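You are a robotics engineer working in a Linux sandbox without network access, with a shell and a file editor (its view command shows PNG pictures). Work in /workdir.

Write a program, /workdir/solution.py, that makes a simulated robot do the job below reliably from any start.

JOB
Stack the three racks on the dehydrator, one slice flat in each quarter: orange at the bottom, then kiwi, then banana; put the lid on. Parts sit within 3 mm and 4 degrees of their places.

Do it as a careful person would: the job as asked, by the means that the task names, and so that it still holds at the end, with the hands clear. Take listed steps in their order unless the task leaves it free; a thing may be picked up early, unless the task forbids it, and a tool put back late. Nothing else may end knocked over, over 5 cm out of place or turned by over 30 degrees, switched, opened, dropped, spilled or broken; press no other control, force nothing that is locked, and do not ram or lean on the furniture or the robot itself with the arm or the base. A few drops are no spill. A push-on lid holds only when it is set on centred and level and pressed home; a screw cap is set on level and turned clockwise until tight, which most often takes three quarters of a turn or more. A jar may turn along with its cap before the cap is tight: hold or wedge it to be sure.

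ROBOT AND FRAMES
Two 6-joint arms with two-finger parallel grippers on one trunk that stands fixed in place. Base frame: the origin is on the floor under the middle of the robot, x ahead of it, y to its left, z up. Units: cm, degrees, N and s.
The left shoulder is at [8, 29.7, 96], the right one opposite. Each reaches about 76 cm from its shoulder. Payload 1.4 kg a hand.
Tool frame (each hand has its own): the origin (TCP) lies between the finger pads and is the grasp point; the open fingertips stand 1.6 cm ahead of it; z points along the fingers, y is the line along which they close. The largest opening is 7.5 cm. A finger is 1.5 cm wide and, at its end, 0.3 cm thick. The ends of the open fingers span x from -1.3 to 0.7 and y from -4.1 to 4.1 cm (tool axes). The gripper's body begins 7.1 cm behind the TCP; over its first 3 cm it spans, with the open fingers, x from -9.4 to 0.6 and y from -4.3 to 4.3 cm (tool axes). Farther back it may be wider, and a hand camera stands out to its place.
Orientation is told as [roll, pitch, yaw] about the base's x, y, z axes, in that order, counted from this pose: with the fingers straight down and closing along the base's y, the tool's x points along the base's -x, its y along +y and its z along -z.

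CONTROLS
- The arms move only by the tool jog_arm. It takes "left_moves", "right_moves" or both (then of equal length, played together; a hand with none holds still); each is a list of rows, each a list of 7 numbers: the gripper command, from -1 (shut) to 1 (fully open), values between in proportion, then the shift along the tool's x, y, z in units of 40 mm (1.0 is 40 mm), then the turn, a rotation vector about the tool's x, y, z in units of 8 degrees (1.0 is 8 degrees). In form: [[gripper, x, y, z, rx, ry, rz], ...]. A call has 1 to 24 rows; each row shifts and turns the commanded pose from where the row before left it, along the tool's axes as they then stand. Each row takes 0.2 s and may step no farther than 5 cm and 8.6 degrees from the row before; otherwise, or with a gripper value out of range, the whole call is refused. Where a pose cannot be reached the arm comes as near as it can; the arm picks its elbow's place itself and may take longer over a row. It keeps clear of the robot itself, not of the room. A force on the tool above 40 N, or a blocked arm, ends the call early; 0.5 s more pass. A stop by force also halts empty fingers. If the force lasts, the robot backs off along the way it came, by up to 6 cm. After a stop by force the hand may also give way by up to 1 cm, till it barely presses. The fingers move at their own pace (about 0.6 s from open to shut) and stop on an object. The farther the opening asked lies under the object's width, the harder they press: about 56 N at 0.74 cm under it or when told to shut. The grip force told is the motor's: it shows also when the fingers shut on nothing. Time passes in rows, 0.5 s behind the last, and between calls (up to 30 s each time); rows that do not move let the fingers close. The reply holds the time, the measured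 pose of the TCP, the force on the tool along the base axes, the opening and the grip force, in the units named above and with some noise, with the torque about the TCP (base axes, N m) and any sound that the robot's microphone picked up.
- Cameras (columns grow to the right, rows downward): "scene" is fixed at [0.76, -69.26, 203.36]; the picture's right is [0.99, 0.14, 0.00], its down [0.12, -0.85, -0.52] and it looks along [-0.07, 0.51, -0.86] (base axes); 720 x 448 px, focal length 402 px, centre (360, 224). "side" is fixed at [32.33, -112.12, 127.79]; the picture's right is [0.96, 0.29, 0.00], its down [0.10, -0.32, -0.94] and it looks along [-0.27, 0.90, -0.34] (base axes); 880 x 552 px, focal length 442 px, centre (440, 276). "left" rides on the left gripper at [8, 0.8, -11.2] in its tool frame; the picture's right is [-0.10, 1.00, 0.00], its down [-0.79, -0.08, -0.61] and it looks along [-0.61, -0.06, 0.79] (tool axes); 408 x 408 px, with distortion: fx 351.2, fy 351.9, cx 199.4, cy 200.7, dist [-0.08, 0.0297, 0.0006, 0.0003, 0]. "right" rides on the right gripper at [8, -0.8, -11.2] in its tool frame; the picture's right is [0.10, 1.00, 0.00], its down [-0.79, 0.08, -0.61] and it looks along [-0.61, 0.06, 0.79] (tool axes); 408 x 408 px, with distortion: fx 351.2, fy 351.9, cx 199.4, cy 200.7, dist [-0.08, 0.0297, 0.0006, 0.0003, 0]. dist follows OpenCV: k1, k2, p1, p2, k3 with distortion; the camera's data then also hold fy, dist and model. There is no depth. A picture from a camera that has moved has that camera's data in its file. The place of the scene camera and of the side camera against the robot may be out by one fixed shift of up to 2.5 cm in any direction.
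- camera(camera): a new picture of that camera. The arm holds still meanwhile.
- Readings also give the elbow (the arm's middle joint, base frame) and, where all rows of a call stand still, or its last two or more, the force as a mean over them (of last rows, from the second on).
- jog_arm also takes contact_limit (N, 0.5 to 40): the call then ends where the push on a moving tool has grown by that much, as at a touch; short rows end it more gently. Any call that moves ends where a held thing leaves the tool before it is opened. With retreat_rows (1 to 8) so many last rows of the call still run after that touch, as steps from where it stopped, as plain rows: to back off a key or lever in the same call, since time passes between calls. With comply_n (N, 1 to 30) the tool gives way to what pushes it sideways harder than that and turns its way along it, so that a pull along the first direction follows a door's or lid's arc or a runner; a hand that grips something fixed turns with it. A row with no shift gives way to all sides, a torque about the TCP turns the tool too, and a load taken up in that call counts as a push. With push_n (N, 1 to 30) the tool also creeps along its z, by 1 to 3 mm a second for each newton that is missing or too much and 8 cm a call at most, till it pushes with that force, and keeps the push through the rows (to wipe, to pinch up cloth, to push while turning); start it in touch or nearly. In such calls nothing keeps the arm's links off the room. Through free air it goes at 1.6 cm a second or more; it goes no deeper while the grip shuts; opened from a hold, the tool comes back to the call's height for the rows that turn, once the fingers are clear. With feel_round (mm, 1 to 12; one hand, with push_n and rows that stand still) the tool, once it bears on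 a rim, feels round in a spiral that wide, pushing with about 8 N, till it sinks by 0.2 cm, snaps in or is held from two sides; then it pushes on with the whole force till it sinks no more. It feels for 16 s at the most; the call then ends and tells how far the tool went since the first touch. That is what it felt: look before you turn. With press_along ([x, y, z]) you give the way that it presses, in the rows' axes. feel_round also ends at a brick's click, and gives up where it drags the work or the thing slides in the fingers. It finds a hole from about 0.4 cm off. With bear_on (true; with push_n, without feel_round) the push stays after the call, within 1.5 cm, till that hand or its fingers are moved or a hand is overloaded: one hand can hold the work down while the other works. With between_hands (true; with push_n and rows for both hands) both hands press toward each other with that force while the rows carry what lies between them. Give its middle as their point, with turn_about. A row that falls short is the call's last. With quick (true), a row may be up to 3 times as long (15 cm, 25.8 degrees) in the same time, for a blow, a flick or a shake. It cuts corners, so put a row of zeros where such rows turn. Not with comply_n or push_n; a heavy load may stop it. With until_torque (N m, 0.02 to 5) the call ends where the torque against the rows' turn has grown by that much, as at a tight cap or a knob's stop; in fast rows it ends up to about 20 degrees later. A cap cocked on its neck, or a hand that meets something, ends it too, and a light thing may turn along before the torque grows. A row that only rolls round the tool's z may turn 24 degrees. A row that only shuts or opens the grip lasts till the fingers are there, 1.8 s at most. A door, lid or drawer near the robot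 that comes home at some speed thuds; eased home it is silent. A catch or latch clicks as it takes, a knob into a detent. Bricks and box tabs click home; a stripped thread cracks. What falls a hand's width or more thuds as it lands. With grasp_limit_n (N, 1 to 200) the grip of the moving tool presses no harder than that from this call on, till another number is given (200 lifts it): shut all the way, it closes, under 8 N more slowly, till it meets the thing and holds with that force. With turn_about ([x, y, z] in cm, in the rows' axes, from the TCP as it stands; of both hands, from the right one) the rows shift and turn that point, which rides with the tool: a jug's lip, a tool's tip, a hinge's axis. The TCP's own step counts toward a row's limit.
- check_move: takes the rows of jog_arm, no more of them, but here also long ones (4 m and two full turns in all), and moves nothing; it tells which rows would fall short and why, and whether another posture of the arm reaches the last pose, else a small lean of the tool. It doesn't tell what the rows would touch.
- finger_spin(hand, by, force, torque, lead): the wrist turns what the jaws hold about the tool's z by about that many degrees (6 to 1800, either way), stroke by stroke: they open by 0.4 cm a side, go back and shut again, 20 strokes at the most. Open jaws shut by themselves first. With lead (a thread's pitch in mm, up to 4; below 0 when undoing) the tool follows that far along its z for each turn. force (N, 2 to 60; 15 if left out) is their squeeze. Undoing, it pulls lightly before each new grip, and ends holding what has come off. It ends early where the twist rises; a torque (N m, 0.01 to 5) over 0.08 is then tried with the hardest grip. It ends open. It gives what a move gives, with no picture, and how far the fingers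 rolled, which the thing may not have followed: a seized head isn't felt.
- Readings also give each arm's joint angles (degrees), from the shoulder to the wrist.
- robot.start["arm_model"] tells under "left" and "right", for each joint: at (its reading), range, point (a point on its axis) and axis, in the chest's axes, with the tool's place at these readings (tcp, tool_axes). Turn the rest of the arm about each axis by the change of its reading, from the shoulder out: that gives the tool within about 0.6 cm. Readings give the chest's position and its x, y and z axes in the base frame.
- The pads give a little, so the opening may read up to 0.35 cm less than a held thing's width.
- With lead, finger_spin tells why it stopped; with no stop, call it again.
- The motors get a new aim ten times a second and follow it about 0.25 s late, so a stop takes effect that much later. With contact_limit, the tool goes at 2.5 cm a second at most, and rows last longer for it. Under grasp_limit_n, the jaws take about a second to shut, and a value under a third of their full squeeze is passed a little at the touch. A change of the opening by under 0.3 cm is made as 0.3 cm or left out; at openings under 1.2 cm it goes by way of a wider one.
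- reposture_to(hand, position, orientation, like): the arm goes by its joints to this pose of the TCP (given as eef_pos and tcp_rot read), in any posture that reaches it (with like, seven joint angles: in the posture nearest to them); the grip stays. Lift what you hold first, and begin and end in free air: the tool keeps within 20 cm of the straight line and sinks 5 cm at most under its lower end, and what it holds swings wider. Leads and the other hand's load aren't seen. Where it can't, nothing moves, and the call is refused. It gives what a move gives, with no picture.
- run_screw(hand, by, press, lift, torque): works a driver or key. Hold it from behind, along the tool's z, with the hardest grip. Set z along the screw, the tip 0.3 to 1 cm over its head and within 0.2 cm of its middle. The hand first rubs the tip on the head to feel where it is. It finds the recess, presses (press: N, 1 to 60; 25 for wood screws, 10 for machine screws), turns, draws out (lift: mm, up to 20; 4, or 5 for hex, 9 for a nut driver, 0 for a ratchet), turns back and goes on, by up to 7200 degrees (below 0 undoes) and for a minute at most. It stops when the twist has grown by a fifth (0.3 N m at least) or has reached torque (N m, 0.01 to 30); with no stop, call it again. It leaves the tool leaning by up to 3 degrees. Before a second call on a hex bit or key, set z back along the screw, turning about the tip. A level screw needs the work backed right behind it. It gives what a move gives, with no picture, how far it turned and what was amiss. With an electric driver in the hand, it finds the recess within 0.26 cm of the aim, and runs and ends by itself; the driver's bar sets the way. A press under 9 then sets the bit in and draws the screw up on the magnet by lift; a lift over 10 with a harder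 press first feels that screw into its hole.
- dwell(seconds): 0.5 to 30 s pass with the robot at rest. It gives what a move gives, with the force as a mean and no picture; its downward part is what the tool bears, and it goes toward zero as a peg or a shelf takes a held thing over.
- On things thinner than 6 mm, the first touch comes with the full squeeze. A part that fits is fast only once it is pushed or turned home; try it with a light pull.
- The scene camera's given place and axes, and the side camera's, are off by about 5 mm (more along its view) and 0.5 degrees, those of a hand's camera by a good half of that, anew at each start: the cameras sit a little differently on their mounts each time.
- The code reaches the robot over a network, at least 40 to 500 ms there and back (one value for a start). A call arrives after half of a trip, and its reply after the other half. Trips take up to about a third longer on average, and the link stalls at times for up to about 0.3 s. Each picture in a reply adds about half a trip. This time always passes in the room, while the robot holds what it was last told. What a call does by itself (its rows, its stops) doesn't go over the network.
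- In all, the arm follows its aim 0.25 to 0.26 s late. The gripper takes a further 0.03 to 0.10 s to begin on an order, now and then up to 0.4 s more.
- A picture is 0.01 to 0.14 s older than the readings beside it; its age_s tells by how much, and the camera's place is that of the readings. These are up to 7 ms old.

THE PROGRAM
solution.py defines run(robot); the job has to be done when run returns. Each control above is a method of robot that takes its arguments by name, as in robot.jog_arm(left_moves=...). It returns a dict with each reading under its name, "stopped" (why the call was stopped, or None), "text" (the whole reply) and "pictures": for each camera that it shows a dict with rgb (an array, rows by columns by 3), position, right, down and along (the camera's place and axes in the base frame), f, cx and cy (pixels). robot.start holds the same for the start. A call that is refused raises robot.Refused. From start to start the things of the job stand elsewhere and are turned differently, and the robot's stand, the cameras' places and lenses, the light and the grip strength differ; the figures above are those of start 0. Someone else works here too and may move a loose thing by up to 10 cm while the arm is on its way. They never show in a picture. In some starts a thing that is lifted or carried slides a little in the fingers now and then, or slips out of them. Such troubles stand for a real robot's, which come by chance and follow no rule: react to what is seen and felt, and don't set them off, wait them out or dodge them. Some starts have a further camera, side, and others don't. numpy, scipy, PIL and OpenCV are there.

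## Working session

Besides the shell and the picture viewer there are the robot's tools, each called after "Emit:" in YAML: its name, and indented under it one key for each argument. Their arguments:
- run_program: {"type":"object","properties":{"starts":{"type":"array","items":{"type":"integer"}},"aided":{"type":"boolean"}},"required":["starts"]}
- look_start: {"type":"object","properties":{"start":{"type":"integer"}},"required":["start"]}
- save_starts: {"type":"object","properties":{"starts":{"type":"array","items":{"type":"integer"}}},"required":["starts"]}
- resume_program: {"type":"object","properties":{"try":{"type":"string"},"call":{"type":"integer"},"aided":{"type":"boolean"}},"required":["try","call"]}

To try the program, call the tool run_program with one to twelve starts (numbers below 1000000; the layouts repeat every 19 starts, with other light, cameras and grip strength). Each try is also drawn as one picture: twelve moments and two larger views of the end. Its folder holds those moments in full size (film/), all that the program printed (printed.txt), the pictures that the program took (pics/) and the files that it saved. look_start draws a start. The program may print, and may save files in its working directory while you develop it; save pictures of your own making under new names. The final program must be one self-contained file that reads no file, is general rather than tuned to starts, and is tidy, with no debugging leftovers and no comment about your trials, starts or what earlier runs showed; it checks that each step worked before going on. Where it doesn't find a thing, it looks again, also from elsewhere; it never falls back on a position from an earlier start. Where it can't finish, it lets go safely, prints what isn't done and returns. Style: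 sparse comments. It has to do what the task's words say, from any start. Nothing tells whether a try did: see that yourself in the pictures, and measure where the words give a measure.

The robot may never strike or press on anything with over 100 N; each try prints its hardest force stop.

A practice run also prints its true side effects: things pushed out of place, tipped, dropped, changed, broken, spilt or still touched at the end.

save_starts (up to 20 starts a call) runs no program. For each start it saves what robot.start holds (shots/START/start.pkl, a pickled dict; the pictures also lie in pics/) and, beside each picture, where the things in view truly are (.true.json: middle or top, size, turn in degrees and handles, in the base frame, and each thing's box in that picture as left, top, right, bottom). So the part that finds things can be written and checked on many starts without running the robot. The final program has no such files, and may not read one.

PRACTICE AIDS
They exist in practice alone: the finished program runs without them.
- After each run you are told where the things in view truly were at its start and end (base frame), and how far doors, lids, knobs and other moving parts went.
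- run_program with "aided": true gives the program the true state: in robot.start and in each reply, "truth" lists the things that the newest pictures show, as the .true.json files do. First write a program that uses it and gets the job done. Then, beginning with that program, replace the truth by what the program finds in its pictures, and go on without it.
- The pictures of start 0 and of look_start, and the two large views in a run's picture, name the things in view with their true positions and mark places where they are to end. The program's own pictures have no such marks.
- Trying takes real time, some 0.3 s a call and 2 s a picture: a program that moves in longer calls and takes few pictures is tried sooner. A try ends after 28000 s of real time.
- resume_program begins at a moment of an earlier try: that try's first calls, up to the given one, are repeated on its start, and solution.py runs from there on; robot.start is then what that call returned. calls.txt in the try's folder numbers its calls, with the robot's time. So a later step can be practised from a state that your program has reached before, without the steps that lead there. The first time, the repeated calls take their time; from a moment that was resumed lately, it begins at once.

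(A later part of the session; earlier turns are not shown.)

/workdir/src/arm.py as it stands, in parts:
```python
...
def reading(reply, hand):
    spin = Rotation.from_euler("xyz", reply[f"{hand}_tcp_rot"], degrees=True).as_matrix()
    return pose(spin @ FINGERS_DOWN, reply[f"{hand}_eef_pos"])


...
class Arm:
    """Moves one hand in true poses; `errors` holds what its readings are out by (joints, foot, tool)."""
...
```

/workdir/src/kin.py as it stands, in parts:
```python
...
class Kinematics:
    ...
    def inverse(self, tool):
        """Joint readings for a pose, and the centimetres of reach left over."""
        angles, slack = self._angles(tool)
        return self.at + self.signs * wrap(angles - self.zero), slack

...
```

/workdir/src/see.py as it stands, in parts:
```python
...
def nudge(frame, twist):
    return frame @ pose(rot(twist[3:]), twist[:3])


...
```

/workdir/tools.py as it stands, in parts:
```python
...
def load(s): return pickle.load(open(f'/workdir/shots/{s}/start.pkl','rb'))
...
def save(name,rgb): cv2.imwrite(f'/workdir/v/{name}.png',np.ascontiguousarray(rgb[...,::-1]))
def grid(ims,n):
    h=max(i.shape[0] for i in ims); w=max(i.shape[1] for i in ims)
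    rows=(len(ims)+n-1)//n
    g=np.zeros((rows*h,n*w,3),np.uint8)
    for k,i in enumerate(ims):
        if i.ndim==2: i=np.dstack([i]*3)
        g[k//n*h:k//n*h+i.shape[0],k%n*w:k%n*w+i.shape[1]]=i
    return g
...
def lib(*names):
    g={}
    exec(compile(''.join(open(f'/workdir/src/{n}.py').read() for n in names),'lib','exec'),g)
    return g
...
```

```bash
cd /workdir; grep -v '] pic' runs/006_start1/notes.txt | cut -c1-330
```

```text
[0 0] mount left 0.86 [ 0.34 -0.57  0.24]
[0 0] mount right 0.94 [ 0.1   0.22 -0.  ]
[0 0] base truth {'name': 'dehydrator base', 'centre': [50.6, 27.7, 78.2], 'size': [18.0, 18.0, 8.5], 'yaw': -89.0, 'tilt': 0, 'foot_top_z': [74.0, 82.5]}
[2 3] base left 0.91 175 [ 8.9 -1.1  1.1 -2.4 -3.6 -2.1]
[4 6] base left 0.77 142 [-1.4 -3.6  3.5  0.6  0.6  0.2]
[6 11] base left 0.94 189 [-2.7 -3.3 -4.9  0.7  0.4  0.3]
[8 15] base left 0.62 115 [-1.3 -1.9 -1.2  0.3 -0.5 -0. ]
[8 15] mount left 0.91 [ 0.36 -0.54  0.21]
[10 18] rack 0.96 [-14.    4.6   8.4   0.9  -1.3   2. ]
[12 22] rack 0.90 [-17.7   0.6  12.3   0.6  -0.3   0.3]
[14 26] rack 0.98 [-15.9   9.9   5.    0.3  -0.6   0.8]
[17 30] hover 0.88 [ 0.7  1.7 -0.5  0.4 -0.8  0.5] [([48.6, 51.5, 76.0], -94.0, 0, [74.0, 78.0]), ([72.8, 58.5, 76.0], -177.0, 0, [74.0, 78.0]), ([49.1, 74.2, 76.0], -15.0, 0, [74.0, 78.0])]
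[18 32] pre tool [45.54 51.25 79.09] aim-read [-1.1  1.4  1.4 -0.1  0.  -0.4] F [-0.8, -0.6, 0.8] gap 5.52 0.10
[22 37] settled tool [45.51 51.37 78.9 ] aim-read [-0.6  0.9  0.3 -0.2 -0.1 -0.3] F [0.7, 1.1, 0.1] gap 5.52 0.10
[23 39] down tool [45.97 51.64 77.06] aim-read [-1.9  0.7  1.3 -0.1 -0.3 -0.2] F [-1.9, -0.8, 0.4] gap 5.52 0.00
[27 44] settled tool [46.44 51.77 77.2 ] aim-read [-0.2  0.3 -0.5 -0.2 -0.1 -0.1] F [-2.0, -0.4, 0.2] gap 5.52 0.10
[28 46] gripped tool [46.34 51.75 77.23] aim-read [-1.   0.   0.1 -0.3 -0.3 -0.1] F [-0.7, -0.8, 0.6] gap 2.52 27.40
[29 48] lifted tool [46.22 51.66 79.88] aim-read [-3.8  0.3 -2.6 -0.3 -0.6 -0.1] F [-0.6, 0.1, -1.4] gap 2.52 27.40
[30 48] held 0.84 456 [-0.4 -0.   1.5  0.2  0.  -0. ] est [46.35 51.83 77.6 ] [([48.3, 51.7, 78.7], -94.0, 0, [76.6, 80.8]), ([72.8, 58.5, 76.0], -177.0, 0, [74.0, 78.0]), ([49.1, 74.2, 76.0], -15.0, 0, [74.0, 78.0])]
[36 59] above tool [48.96 27.89 86.41] aim-read [-0.8  0.9  0.4 -0.1 -0.   0.1] F [0.6, 0.5, -0.2] gap 2.52 27.40
[37 59] above [ 1.1 -0.4 19.6  0.4 -0.2  0.4] [([50.8, 27.8, 85.3], -89.0, 2, [83.0, 87.7]), ([72.8, 58.5, 76.0], -177.0, 0, [74.0, 78.0]), ([49.1, 74.2, 76.0], -15.0, 0, [74.0, 78.0])]
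[38 63] STOP stopped in row 9 (left hand): the force on the tool changed by as much as was asked; the commanded pose now lies on the row's line, as far along as the tool got
[38 63] touch tool [48.89 27.97 84.84] aim-read [0. 0. 0. 0. 0. 0.] F [0.3, 0.2, 3.4] gap 2.52 27.60
[38 63] time: 62.6
left_eef_pos: [50.61, 27.72, 84.78]
left_tcp_rot: [-2.3, -21.8, 30.5]
left_ft_force: [0.3, 0.2, 3.4]
left_ft_torque: [-0.01, 0.03, -0.01]
left_finger_gap: 2.52
left_grasp_force: 27.6
left_joint angles: [3.7, 33.6, 0.0, 91.4, 35.4, 100.1, 32.0]
left_elbow: [22.6, 28.9, 118.0]
right_eef_pos: [29.69, -39.8, 98.73]
right_tcp_rot: [-0.5, 0.5, -0.2]
right_ft_force: [0.0, 0.2, -0.4]
right_ft_torque: [0.03, -0.01, -0.02]
right_finger_gap: 7.52
right_grasp_force: 0.3
right_joint angles: [-18.9, 5.8, 0.0, 96.9, 77.6, 90.6, -18.7]
right_elbow: [10.42, -31.5, 122.29]
left joints allow a turn ab
[39 64] rest tool [48.89 27.97 84.84] aim-read [ 0.   0.   0.   0.1 -0.  -0. ] F [-1.1, -0.3, 2.2] gap 2.52 27.30
[40 64] down [-0.  -0.8  4.9  1.  -0.8  0.2] slid [-0.6 -1.5  1.1  0.6 -0.7 -0. ] [([50.7, 27.8, 83.8], -89.0, 0, [81.8, 85.8]), ([72.8, 58.5, 76.0], -177.0, 0, [74.0, 78.0]), ([49.1, 74.2, 76.0], -15.0, 0, [74.0, 78.0])]
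[41 66] opened tool [48.92 27.99 84.85] aim-read [ 0.4 -0.  -0.   0.   0.   0. ] F [-0.5, 0.2, 0.0] gap 5.52 0.00
[44 70] RESULT [0, 0] [-0.3  1.6  4.6  0.4 -0.1  0. ] [([50.7, 27.8, 83.8], -89.0, 0, [81.8, 85.8]), ([72.8, 58.5, 76.0], -177.0, 0, [74.0, 78.0]), ([49.1, 74.2, 76.0], -15.0, 0, [74.0, 78.0])] [([50.6, 27.7, 78.2], -89.0, 0, [74.0, 82.5])]
[47 74] hover 0.95 [ 0.1 -2.2  0.4  0.1 -0.5  0. ] [([50.7, 27.8, 83.8], -89.0, 0, [81.8, 85.8]), ([72.8, 58.5, 76.0], -177.0, 0, [74.0, 78.0]), ([49.1, 74.2, 76.0], -15.0, 0, [74.0, 78.0])]
[48 76] pre tool [47.96 28.21 86.88] aim-read [ 0.4 -1.8 -0.4  0.1 -0.2 -0.2] F [-0.7, 0.7, 0.4] gap 5.52 0.10
[52 81] settled tool [47.9  28.06 86.93] aim-read [-1.4 -1.3 -2.   0.1 -0.  -0.1] F [-0.4, 0.7, -0.3] gap 5.52 0.10
[53 82] down tool [48.51 28.05 85.22] aim-read [-1.4 -1.4 -0.2  0.1 -0.2 -0.1] F [-1.3, -0.2, 0.5] gap 5.52 0.10
[57 87] settled tool [48.51 27.99 84.99] aim-read [-0.4 -1.3 -0.  -0.1 -0.  -0.2] F [0.9, 1.1, 0.1] gap 5.52 0.10
[58 90] gripped tool [48.51 27.98 84.98] aim-read [-0.4 -1.2 -0.1 -0.2 -0.  -0.1] F [-0.5, 0.5, 0.3] gap 2.52 27.40
[59 92] lifted tool [48.41 27.97 87.6 ] aim-read [-2.8 -1.1 -3.3 -0.3 -0.4 -0.1] F [-0.1, -0.9, -1.5] gap 2.52 27.30
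[60 92] held 0.90 500 [-0.7  0.6 -0.3  0.1  0.1  0.1] est [48.73 28.05 85.27] [([50.5, 27.8, 86.4], -89.0, 0, [84.3, 88.4]), ([72.8, 58.5, 76.0], -177.0, 0, [74.0, 78.0]), ([49.1, 74.2, 76.0], -15.0, 0, [74.0, 78.0])]
[66 100] above tool [48.74 28.03 86.28] aim-read [-3.4 -1.9 -1.1  0.2 -0.4 -0.1] F [-1.1, -0.8, -1.8] gap 2.52 27.50
[67 100] above [-0.1  0.3 17.6  0.  -0.1 -0. ] [([50.9, 27.8, 85.1], -90.0, 0, [83.0, 87.2]), ([72.8, 58.5, 76.0], -177.0, 0, [74.0, 78.0]), ([49.1, 74.2, 76.0], -15.0, 0, [74.0, 78.0])]
[68 103] STOP stopped in row 8 (left hand): the force on the tool changed by as much as was asked; the commanded pose now lies on the row's line, as far along as the tool got
[68 103] touch tool [48.5  28.05 85.18] aim-read [0. 0. 0. 0. 0. 0.] F [-3.0, -0.3, -1.5] gap 2.52 27.70
[68 103] time: 103.4
left_eef_pos: [50.38, 27.91, 85.19]
left_tcp_rot: [-0.3, -23.0, -5.6]
left_ft_force: [-3.0, -0.3, -1.5]
left_ft_torque: [0.02, 0.03, 0.0]
left_finger_gap: 2.52
left_grasp_force: 27.7
left_joint angles: [2.4, 31.3, 0.0, 94.6, 31.0, 88.4, -3.0]
left_elbow: [21.72, 29.29, 118.48]
right_eef_pos: [29.7, -39.8, 98.73]
right_tcp_rot: [-0.5, 0.5, -0.2]
right_ft_force: [0.5, 0.8, -0.1]
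right_ft_torque: [0.04, 0.0, -0.05]
right_finger_gap: 7.52
right_grasp_force: 0.0
right_joint angles: [-18.9, 5.8, 0.0, 96.9, 77.6, 90.6, -18.7]
right_elbow: [10.42, -31.5, 122.29]
left joints allow a turn ab
[69 105] rest tool [48.5  28.05 85.17] aim-read [ 0.   0.   0.   0.   0.1 -0. ] F [-1.6, -0.3, -1.3] gap 2.52 27.00
[70 105] down [-2.2  0.6  6.6  0.2 -1.   0.3] slid [ 0.6 -0.1 -0.   0.  -1.6  0.6] [([50.7, 27.8, 84.0], -89.0, 0, [81.9, 86.1]), ([72.8, 58.5, 76.0], -177.0, 0, [74.0, 78.0]), ([49.1, 74.2, 76.0], -15.0, 0, [74.0, 78.0])]
[71 107] opened tool [48.59 27.98 85.18] aim-read [ 0.9  0.7 -0.3  0.1  0.3 -0.1] F [0.4, 0.5, 1.4] gap 5.52 0.00
[74 111] RESULT [0.15, 0] [-1.2  1.4  2.9  0.8 -0.7  0.2] [([50.7, 27.8, 83.8], -89.0, 0, [81.8, 85.8]), ([72.8, 58.5, 76.0], -177.0, 0, [74.0, 78.0]), ([49.1, 74.2, 76.0], -15.0, 0, [74.0, 78.0])] [([50.6, 27.7, 78.2], -89.0, 0, [74.0, 82.5])]
[77 114] hover 0.94 [-0.7 -2.2  1.9  0.2 -0.5 -0.1] [([50.7, 27.8, 83.8], -89.0, 0, [81.8, 85.8]), ([72.8, 58.5, 76.0], -177.0, 0, [74.0, 78.0]), ([49.1, 74.2, 76.0], -15.0, 0, [74.0, 78.0])]
[78 116] pre tool [47.97 28.08 86.81] aim-read [ 0.6 -0.8 -0.9 -0.1  0.1 -0.1] F [-1.6, -0.2, -0.1] gap 5.52 0.20
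[82 121] settled tool [47.83 28.07 86.79] aim-read [ 1.1  0.2 -3.1 -0.   0.2 -0. ] F [-0.4, -0.7, -0.4] gap 5.52 0.00
[83 123] down tool [48.41 28.02 85.22] aim-read [ 1.4  0.6  0.1 -0.   0.1 -0. ] F [-1.5, 1.1, 1.1] gap 5.52 0.10
[87 128] settled tool [48.47 28.01 84.89] aim-read [ 2.  -0.5 -0.3  0.1  0.2  0.3] F [-1.1, -0.4, 0.5] gap 5.52 0.00
[88 130] gripped tool [48.46 27.92 84.89] aim-read [ 1.9  0.4 -0.3  0.1  0.3  0.2] F [0.0, 0.1, 0.9] gap 2.52 27.50
[89 132] lifted tool [48.4  27.95 87.49] aim-read [-0.2  0.1 -3.8  0.  -0.1  0.2] F [0.5, 0.0, -2.4] gap 2.52 27.00
[90 132] held 0.90 499 [-0.8  0.3 -0.2  0.   0.1  0.1] est [48.74 28.03 85.24] [([50.6, 27.8, 86.3], -89.0, 0, [84.2, 88.4]), ([72.8, 58.5, 76.0], -177.0, 0, [74.0, 78.0]), ([49.1, 74.2, 76.0], -15.0, 0, [74.0, 78.0])]
[96 140] above tool [48.6  28.26 86.17] aim-read [ 0.4  0.8 -2.2  0.  -0.   0.5] F [0.7, -0.3, -1.8] gap 2.52 27.20
[97 140] above [ 0.  -0.3 17.3 -0.1 -0.   0. ] [([50.8, 28.1, 85.0], -90.0, 1, [82.9, 87.1]), ([72.8, 58.5, 76.0], -177.0, 0, [74.0, 78.0]), ([49.1, 74.2, 76.0], -15.0, 0, [74.0, 78.0])]
[98 144] STOP stopped in row 9 (left hand): the force on the tool changed by as much as was asked; the commanded pose now lies on the row's line, as far along as the tool got
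[98 144] touch tool [48.42 28.14 84.85] aim-read [0. 0. 0. 0. 0. 0.] F [-1.1, -0.7, 0.1] gap 2.52 27.40
[98 144] time: 143.7
left_eef_pos: [50.3, 28.01, 84.88]
left_tcp_rot: [-0.5, -23.6, -5.5]
left_ft_force: [-1.1, -0.7, 0.1]
left_ft_torque: [0.07, -0.1, 0.02]
left_finger_gap: 2.52
left_grasp_force: 27.4
left_joint angles: [2.2, 31.0, 0.0, 96.1, 29.4, 88.2, -3.0]
left_elbow: [21.6, 29.41, 118.59]
right_eef_pos: [29.7, -39.8, 98.73]
right_tcp_rot: [-0.5, 0.5, -0.2]
right_ft_force: [-0.6, 0.8, -0.7]
right_ft_torque: [0.02, 0.01, 0.02]
right_finger_gap: 7.52
right_grasp_force: 0.0
right_joint angles: [-18.9, 5.8, 0.0, 96.9, 77.6, 90.6, -18.7]
right_elbow: [10.42, -31.5, 122.29]
left joints allow a turn abo
[99 145] rest tool [48.45 28.17 84.86] aim-read [ 0.3 -0.2 -0.   0.1  0.1 -0. ] F [-1.4, 0.8, -1.0] gap 2.52 27.70
[100 145] down [-1.3 -1.2  4.2  0.3 -0.4  0.5] slid [ 0.1  0.1 -0.   0.4 -0.3  0.7] [([50.6, 27.8, 83.8], -89.0, 0, [81.8, 85.8]), ([72.8, 58.5, 76.0], -177.0, 0, [74.0, 78.0]), ([49.1, 74.2, 76.0], -15.0, 0, [74.0, 78.0])]
[101 148] opened tool [48.52 28.15 84.88] aim-read [ 1.1 -0.1 -0.   0.1  0.4 -0. ] F [0.1, -1.0, 0.2] gap 5.52 0.10
[104 151] RESULT [0, 0.3] [-0.8 -0.4  4.5  0.5 -0.1  0.2] [([50.7, 27.8, 83.8], -89.0, 0, [81.8, 85.8]), ([72.8, 58.5, 76.0], -177.0, 0, [74.0, 78.0]), ([49.1, 74.2, 76.0], -15.0, 0, [74.0, 78.0])] [([50.6, 27.7, 78.2], -89.0, 0, [74.0, 82.5])]
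[107 155] hover 0.94 [-0.3 -3.1  0.2  0.2 -0.4 -0.1] [([50.7, 27.8, 83.8], -89.0, 0, [81.8, 85.8]), ([72.8, 58.5, 76.0], -177.0, 0, [74.0, 78.0]), ([49.1, 74.2, 76.0], -15.0, 0, [74.0, 78.0])]
[108 157] pre tool [48.05 28.11 86.9 ] aim-read [ 2.4 -1.  -0.5 -0.3  0.3 -0.6] F [-1.4, -0.3, -0.1] gap 5.52 0.00
[112 162] settled tool [47.82 28.1  86.88] aim-read [ 1.7 -1.8 -2.8  0.1  0.2 -0.2] F [0.4, 0.5, -0.6] gap 5.52 0.00
[113 163] down tool [48.4  28.07 85.19] aim-read [ 1.5 -1.7 -0.7  0.1  0.2 -0.2] F [-0.4, -0.2, -0.3] gap 5.52 0.10
[114 165] settled tool [48.5  28.   85.01] aim-read [ 1.6 -1.4 -1.   0.2  0.  -0.2] F [-1.1, 0.4, 0.6] gap 5.52 0.10
[115 167] gripped tool [48.58 27.97 85.  ] aim-read [ 2.4 -1.2 -1.3 -0.   0.4 -0.1] F [1.3, 0.3, 1.2] gap 2.52 26.90
[116 169] lifted tool [48.4  28.   87.68] aim-read [-0.7 -1.3 -3.6 -0.   0.  -0.1] F [-0.4, 0.2, -1.9] gap 2.52 26.30
[117 169] held 0.91 507 [-0.4  0.5  0.1 -0.   0.  -0. ] est [48.59 28.09 85.34] [([50.4, 27.8, 86.4], -89.0, 1, [84.3, 88.5]), ([72.8, 58.5, 76.0], -177.0, 0, [74.0, 78.0]), ([49.1, 74.2, 76.0], -15.0, 0, [74.0, 78.0])]
[123 178] above tool [48.5  27.95 86.43] aim-read [ 1.  -1.9 -1.6  0.5  0.4 -0.2] F [-1.5, 0.1, -2.3] gap 2.52 26.30
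[124 178] above [ 2.3 -0.3 19.   0.  -0.5 -0.1] [([50.5, 27.8, 85.2], -90.0, 0, [83.2, 87.3]), ([72.8, 58.5, 76.0], -177.0, 0, [74.0, 78.0]), ([49.1, 74.2, 76.0], -15.0, 0, [74.0, 78.0])]
[125 181] STOP stopped in row 10 (left hand): the force on the tool changed by as much as was asked; the commanded pose now lies on the row's line, as far along as the tool got
[125 181] touch tool [48.46 27.98 84.96] aim-read [0. 0. 0. 0. 0. 0.] F [-1.7, -0.1, 0.2] gap 2.52 26.80
[125 181] time: 180.8
left_eef_pos: [50.33, 27.83, 85.01]
left_tcp_rot: [-0.2, -24.5, -5.0]
left_ft_force: [-1.7, -0.1, 0.2]
left_ft_torque: [0.1, 0.02, 0.01]
left_finger_gap: 2.52
left_grasp_force: 26.8
left_joint angles: [2.5, 30.3, 0.0, 97.1, 28.2, 88.8, -2.3]
left_elbow: [21.29, 29.28, 118.79]
right_eef_pos: [29.7, -39.8, 98.73]
right_tcp_rot: [-0.5, 0.5, -0.2]
right_ft_force: [0.1, -0.4, -0.1]
right_ft_torque: [-0.02, 0.0, -0.02]
right_finger_gap: 7.52
right_grasp_force: 0.1
right_joint angles: [-18.9, 5.8, 0.0, 96.9, 77.6, 90.6, -18.7]
right_elbow: [10.42, -31.5, 122.29]
left joints allow a turn a
[126 182] rest tool [48.46 27.97 84.97] aim-read [0.  0.1 0.1 0.  0.  0. ] F [-1.9, 0.6, 0.0] gap 2.52 26.30
[127 182] down [ 1.9 -0.   4.4  0.2 -0.4  0.1] slid [ 0.  -0.  -0.1  0.1  0.1  0.1] [([50.6, 27.8, 83.8], -89.0, 0, [81.8, 85.8]), ([72.8, 58.5, 76.0], -177.0, 0, [74.0, 78.0]), ([49.1, 74.2, 76.0], -15.0, 0, [74.0, 78.0])]
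[128 184] opened tool [48.45 27.97 84.92] aim-read [-0.2  0.  -0.2 -0.2  0.1 -0. ] F [0.3, -0.4, 0.2] gap 5.52 0.00
[131 188] RESULT [-0.45, 0] [ 2.5  2.7  4.4  0.4 -0.2  0.1] [([50.6, 27.8, 83.8], -89.0, 0, [81.8, 85.8]), ([72.8, 58.5, 76.0], -177.0, 0, [74.0, 78.0]), ([49.1, 74.2, 76.0], -15.0, 0, [74.0, 78.0])] [([50.6, 27.7, 78.2], -89.0, 0, [74.0, 82.5])]
```

```bash
cd /workdir && cat >> tools.py <<'E'
def rundir(run): return glob.glob(f'/workdir/runs/{run:03d}_*')[0]
def log(run): return pickle.load(open(rundir(run)+'/log.pkl','rb'))
def shots(run): return [r['pictures'][k['camera']] for n,k,r in log(run) if n=='camera']
def sheet(run,idx,n=4,h=320,z=1,gamma=1):
    S=shots(run); ims=[]
    for i in idx:
        im=cv2.resize((255*(S[i]['rgb'][:h]/255.)**gamma).astype(np.uint8),None,fx=z,fy=z,interpolation=cv2.INTER_CUBIC); cv2.putText(im,str(i),(5,20),0,.6,(255,0,0),2); ims.append(im)
    save('g',grid(ims,n))
E
python -c "
from tools import *
n=len(shots(6)); print(n); sheet(6,[7,8,10,11,n-3,n-2],3,408,1.3,.8)"
```

```text
30
```

View /workdir/v/g.png

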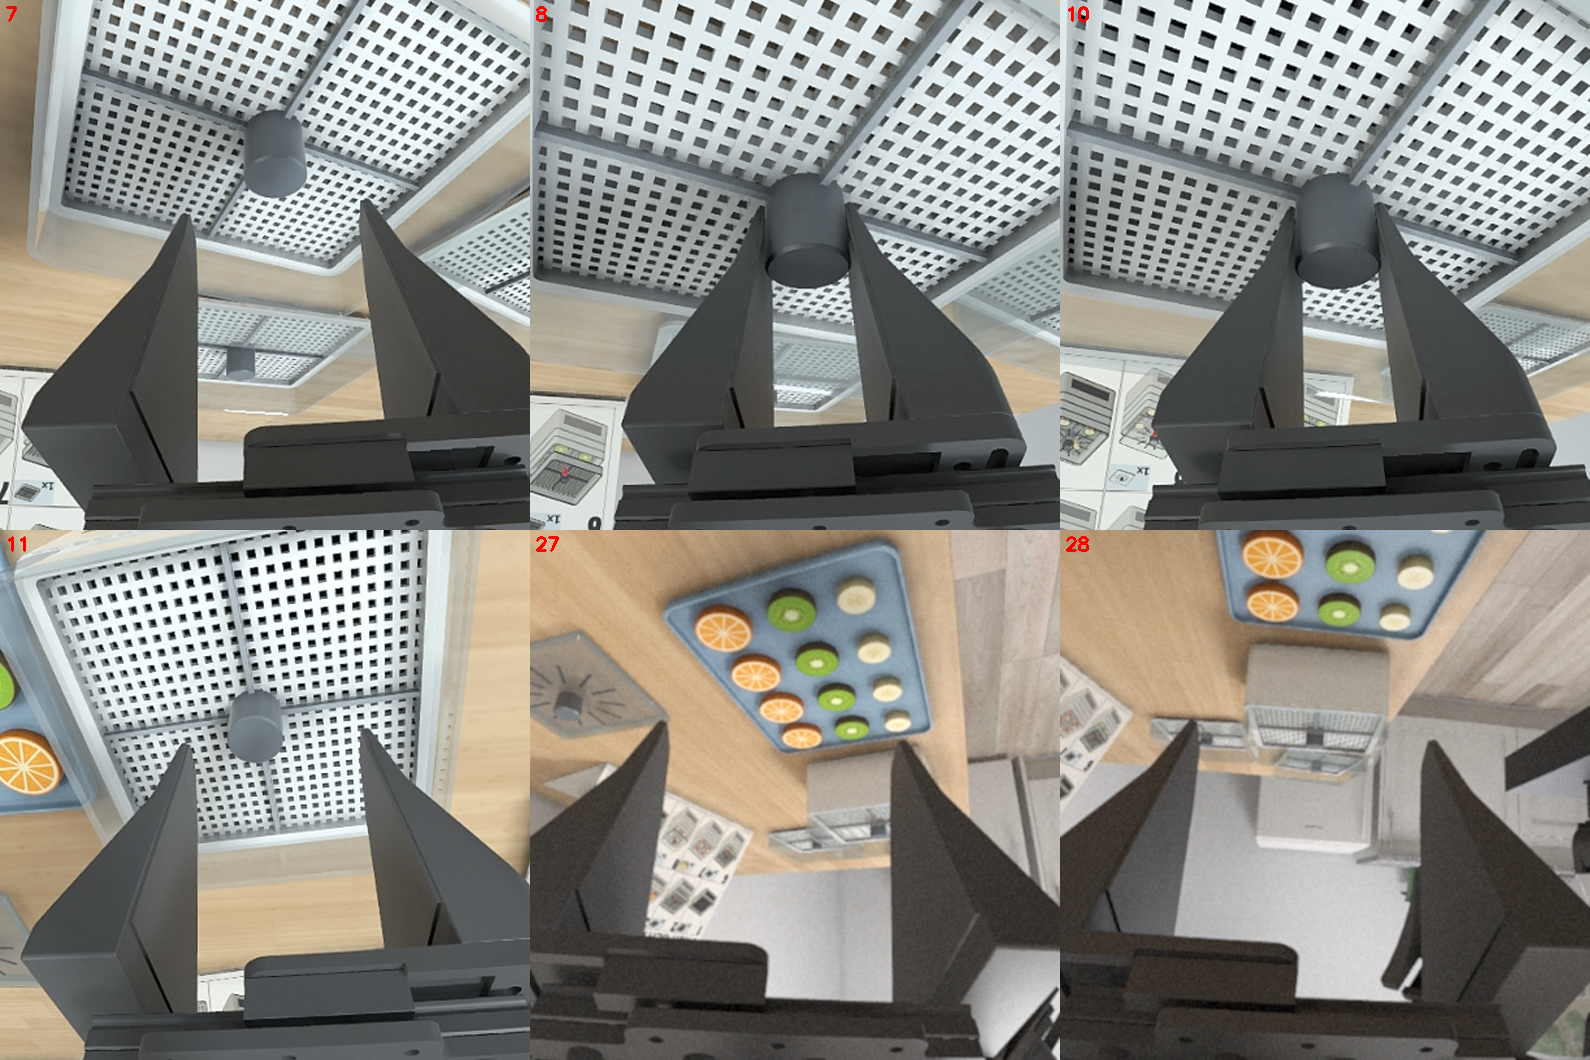

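```bash
cd /workdir && cat > b13.py <<'E'
from tools import *
globals().update(lib('kin','see','models','parts','find','arm'))
L=log(6)
class R: start=L[0][2]
a=Arm(R,'left'); aim=a.read
for i,(n,k,r) in enumerate(L):
    if n!='jog_arm' or 'left_moves' not in k: continue
    for row in k['left_moves']: aim=nudge(aim,np.concatenate([np.array(row[1:4])*4,np.radians(row[4:])*8]))
    rd=reading(r,'left'); q=a.kin.inverse(rd)[0]; qa=a.kin.inverse(aim)[0]
    if 18<=i<=36: print(i,len(k['left_moves']),'aim q',qa,'lag',qa-q,'pos',rd[:3,3],'t',r['time'])
print(L[38][2]['text'][600:])
E
python b13.py
```

```text
18 3 aim q [-28.39  41.45  93.12  21.16  89.05  -2.83] lag [-0.18  0.42 -0.55  0.16  0.02  0.19] pos [47.31 52.09 79.23] t 32.4
19 2 aim q [-28.52  41.8   92.64  21.32  89.05  -2.66] lag [-0.1   0.31 -0.25  0.17  0.09  0.26] pos [47.52 52.36 79.24] t 33.6
20 2 aim q [-28.5   41.78  92.82  21.32  89.13  -2.59] lag [-0.05  0.24 -0.11  0.07  0.13  0.27] pos [47.43 52.35 79.17] t 34.8
21 2 aim q [-28.46  41.72  92.98  21.24  89.17  -2.57] lag [-0.07  0.17 -0.05  0.11  0.15  0.25] pos [47.43 52.3  79.12] t 36.0
22 2 aim q [-28.46  41.64  93.06  21.26  89.19  -2.58] lag [-0.07  0.11 -0.17 -0.    0.15  0.24] pos [47.28 52.22 79.03] t 37.2
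23 4 aim q [-28.47  45.14  91.62  19.2   89.19  -2.59] lag [-0.05  0.3  -0.38 -0.18  0.11  0.17] pos [47.74 52.51 77.19] t 38.8
24 2 aim q [-28.45  45.21  91.39  18.97  89.15  -2.64] lag [ 0.09  0.16 -0.29 -0.02  0.24  0.22] pos [47.98 52.7  77.21] t 40.0
25 2 aim q [-28.35  45.11  91.44  19.03  89.27  -2.63] lag [ 0.16  0.08 -0.31 -0.02  0.34  0.2 ] pos [47.94 52.65 77.19] t 41.2
26 2 aim q [-28.27  45.03  91.43  19.04  89.36  -2.65] lag [ 0.24 -0.   -0.31 -0.    0.44  0.18] pos [47.94 52.65 77.19] t 42.4
27 2 aim q [-28.19  44.95  91.43  19.06  89.46  -2.66] lag [ 0.01 -0.11  0.08 -0.03  0.15  0.16] pos [48.21 52.63 77.35] t 43.6
28 3 aim q [-28.19  44.95  91.43  19.06  89.46  -2.66] lag [ 0.11 -0.04  0.06 -0.29  0.34  0.16] pos [48.11 52.61 77.37] t 46.2
29 6 aim q [-28.16  41.57  89.72  24.14  89.47  -2.63] lag [ 0.08 -0.34 -0.25  0.02  0.31  0.14] pos [47.99 52.5  80.01] t 48.2
31 17 aim q [ 3.65 31.06 86.84 42.68 99.71 31.84] lag [ 0.08 -0.22 -0.13  0.15  0.48  0.42] pos [50.5  27.62 88.18] t 53.0
32 4 aim q [ 3.65 32.47 89.84 38.27 99.71 31.84] lag [ 0.01 -0.02  0.42 -0.84  0.47  0.3 ] pos [50.42 27.56 86.33] t 54.6
33 2 aim q [  3.65  32.47  90.16  37.59 100.07  32.08] lag [ 0.04  0.07 -0.2  -0.33  0.6   0.55] pos [50.41 27.65 86.02] t 55.8
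34 2 aim q [  3.68  32.5   89.77  37.86 100.27  32.32] lag [-0.07  0.06 -0.49  0.02  0.39  0.14] pos [50.52 27.61 86.05] t 56.9
35 2 aim q [  3.6   32.52  89.43  38.22 100.13  32.05] lag [ 0.01  0.08 -0.41  0.24  0.34 -0.01] pos [50.7  27.71 86.25] t 58.1
36 2 aim q [  3.65  32.54  89.43  38.46 100.08  31.86] lag [-0.13  0.09 -0.13  0.06  0.04 -0.22] pos [50.67 27.64 86.35] t 59.3
out the tool's z of: [150.0, -80.0]
chest position: [-0.0, -0.01, 96.0]
chest axes: [[1.0, 0.0, 0.0001], [0.0, 1.0, 0.0], [-0.0001, 0.0, 1.0]]
stopped in row 9 (left hand): the force on the tool changed by as much as was asked; the commanded pose now lies on the row's line, as far along as the tool got
```

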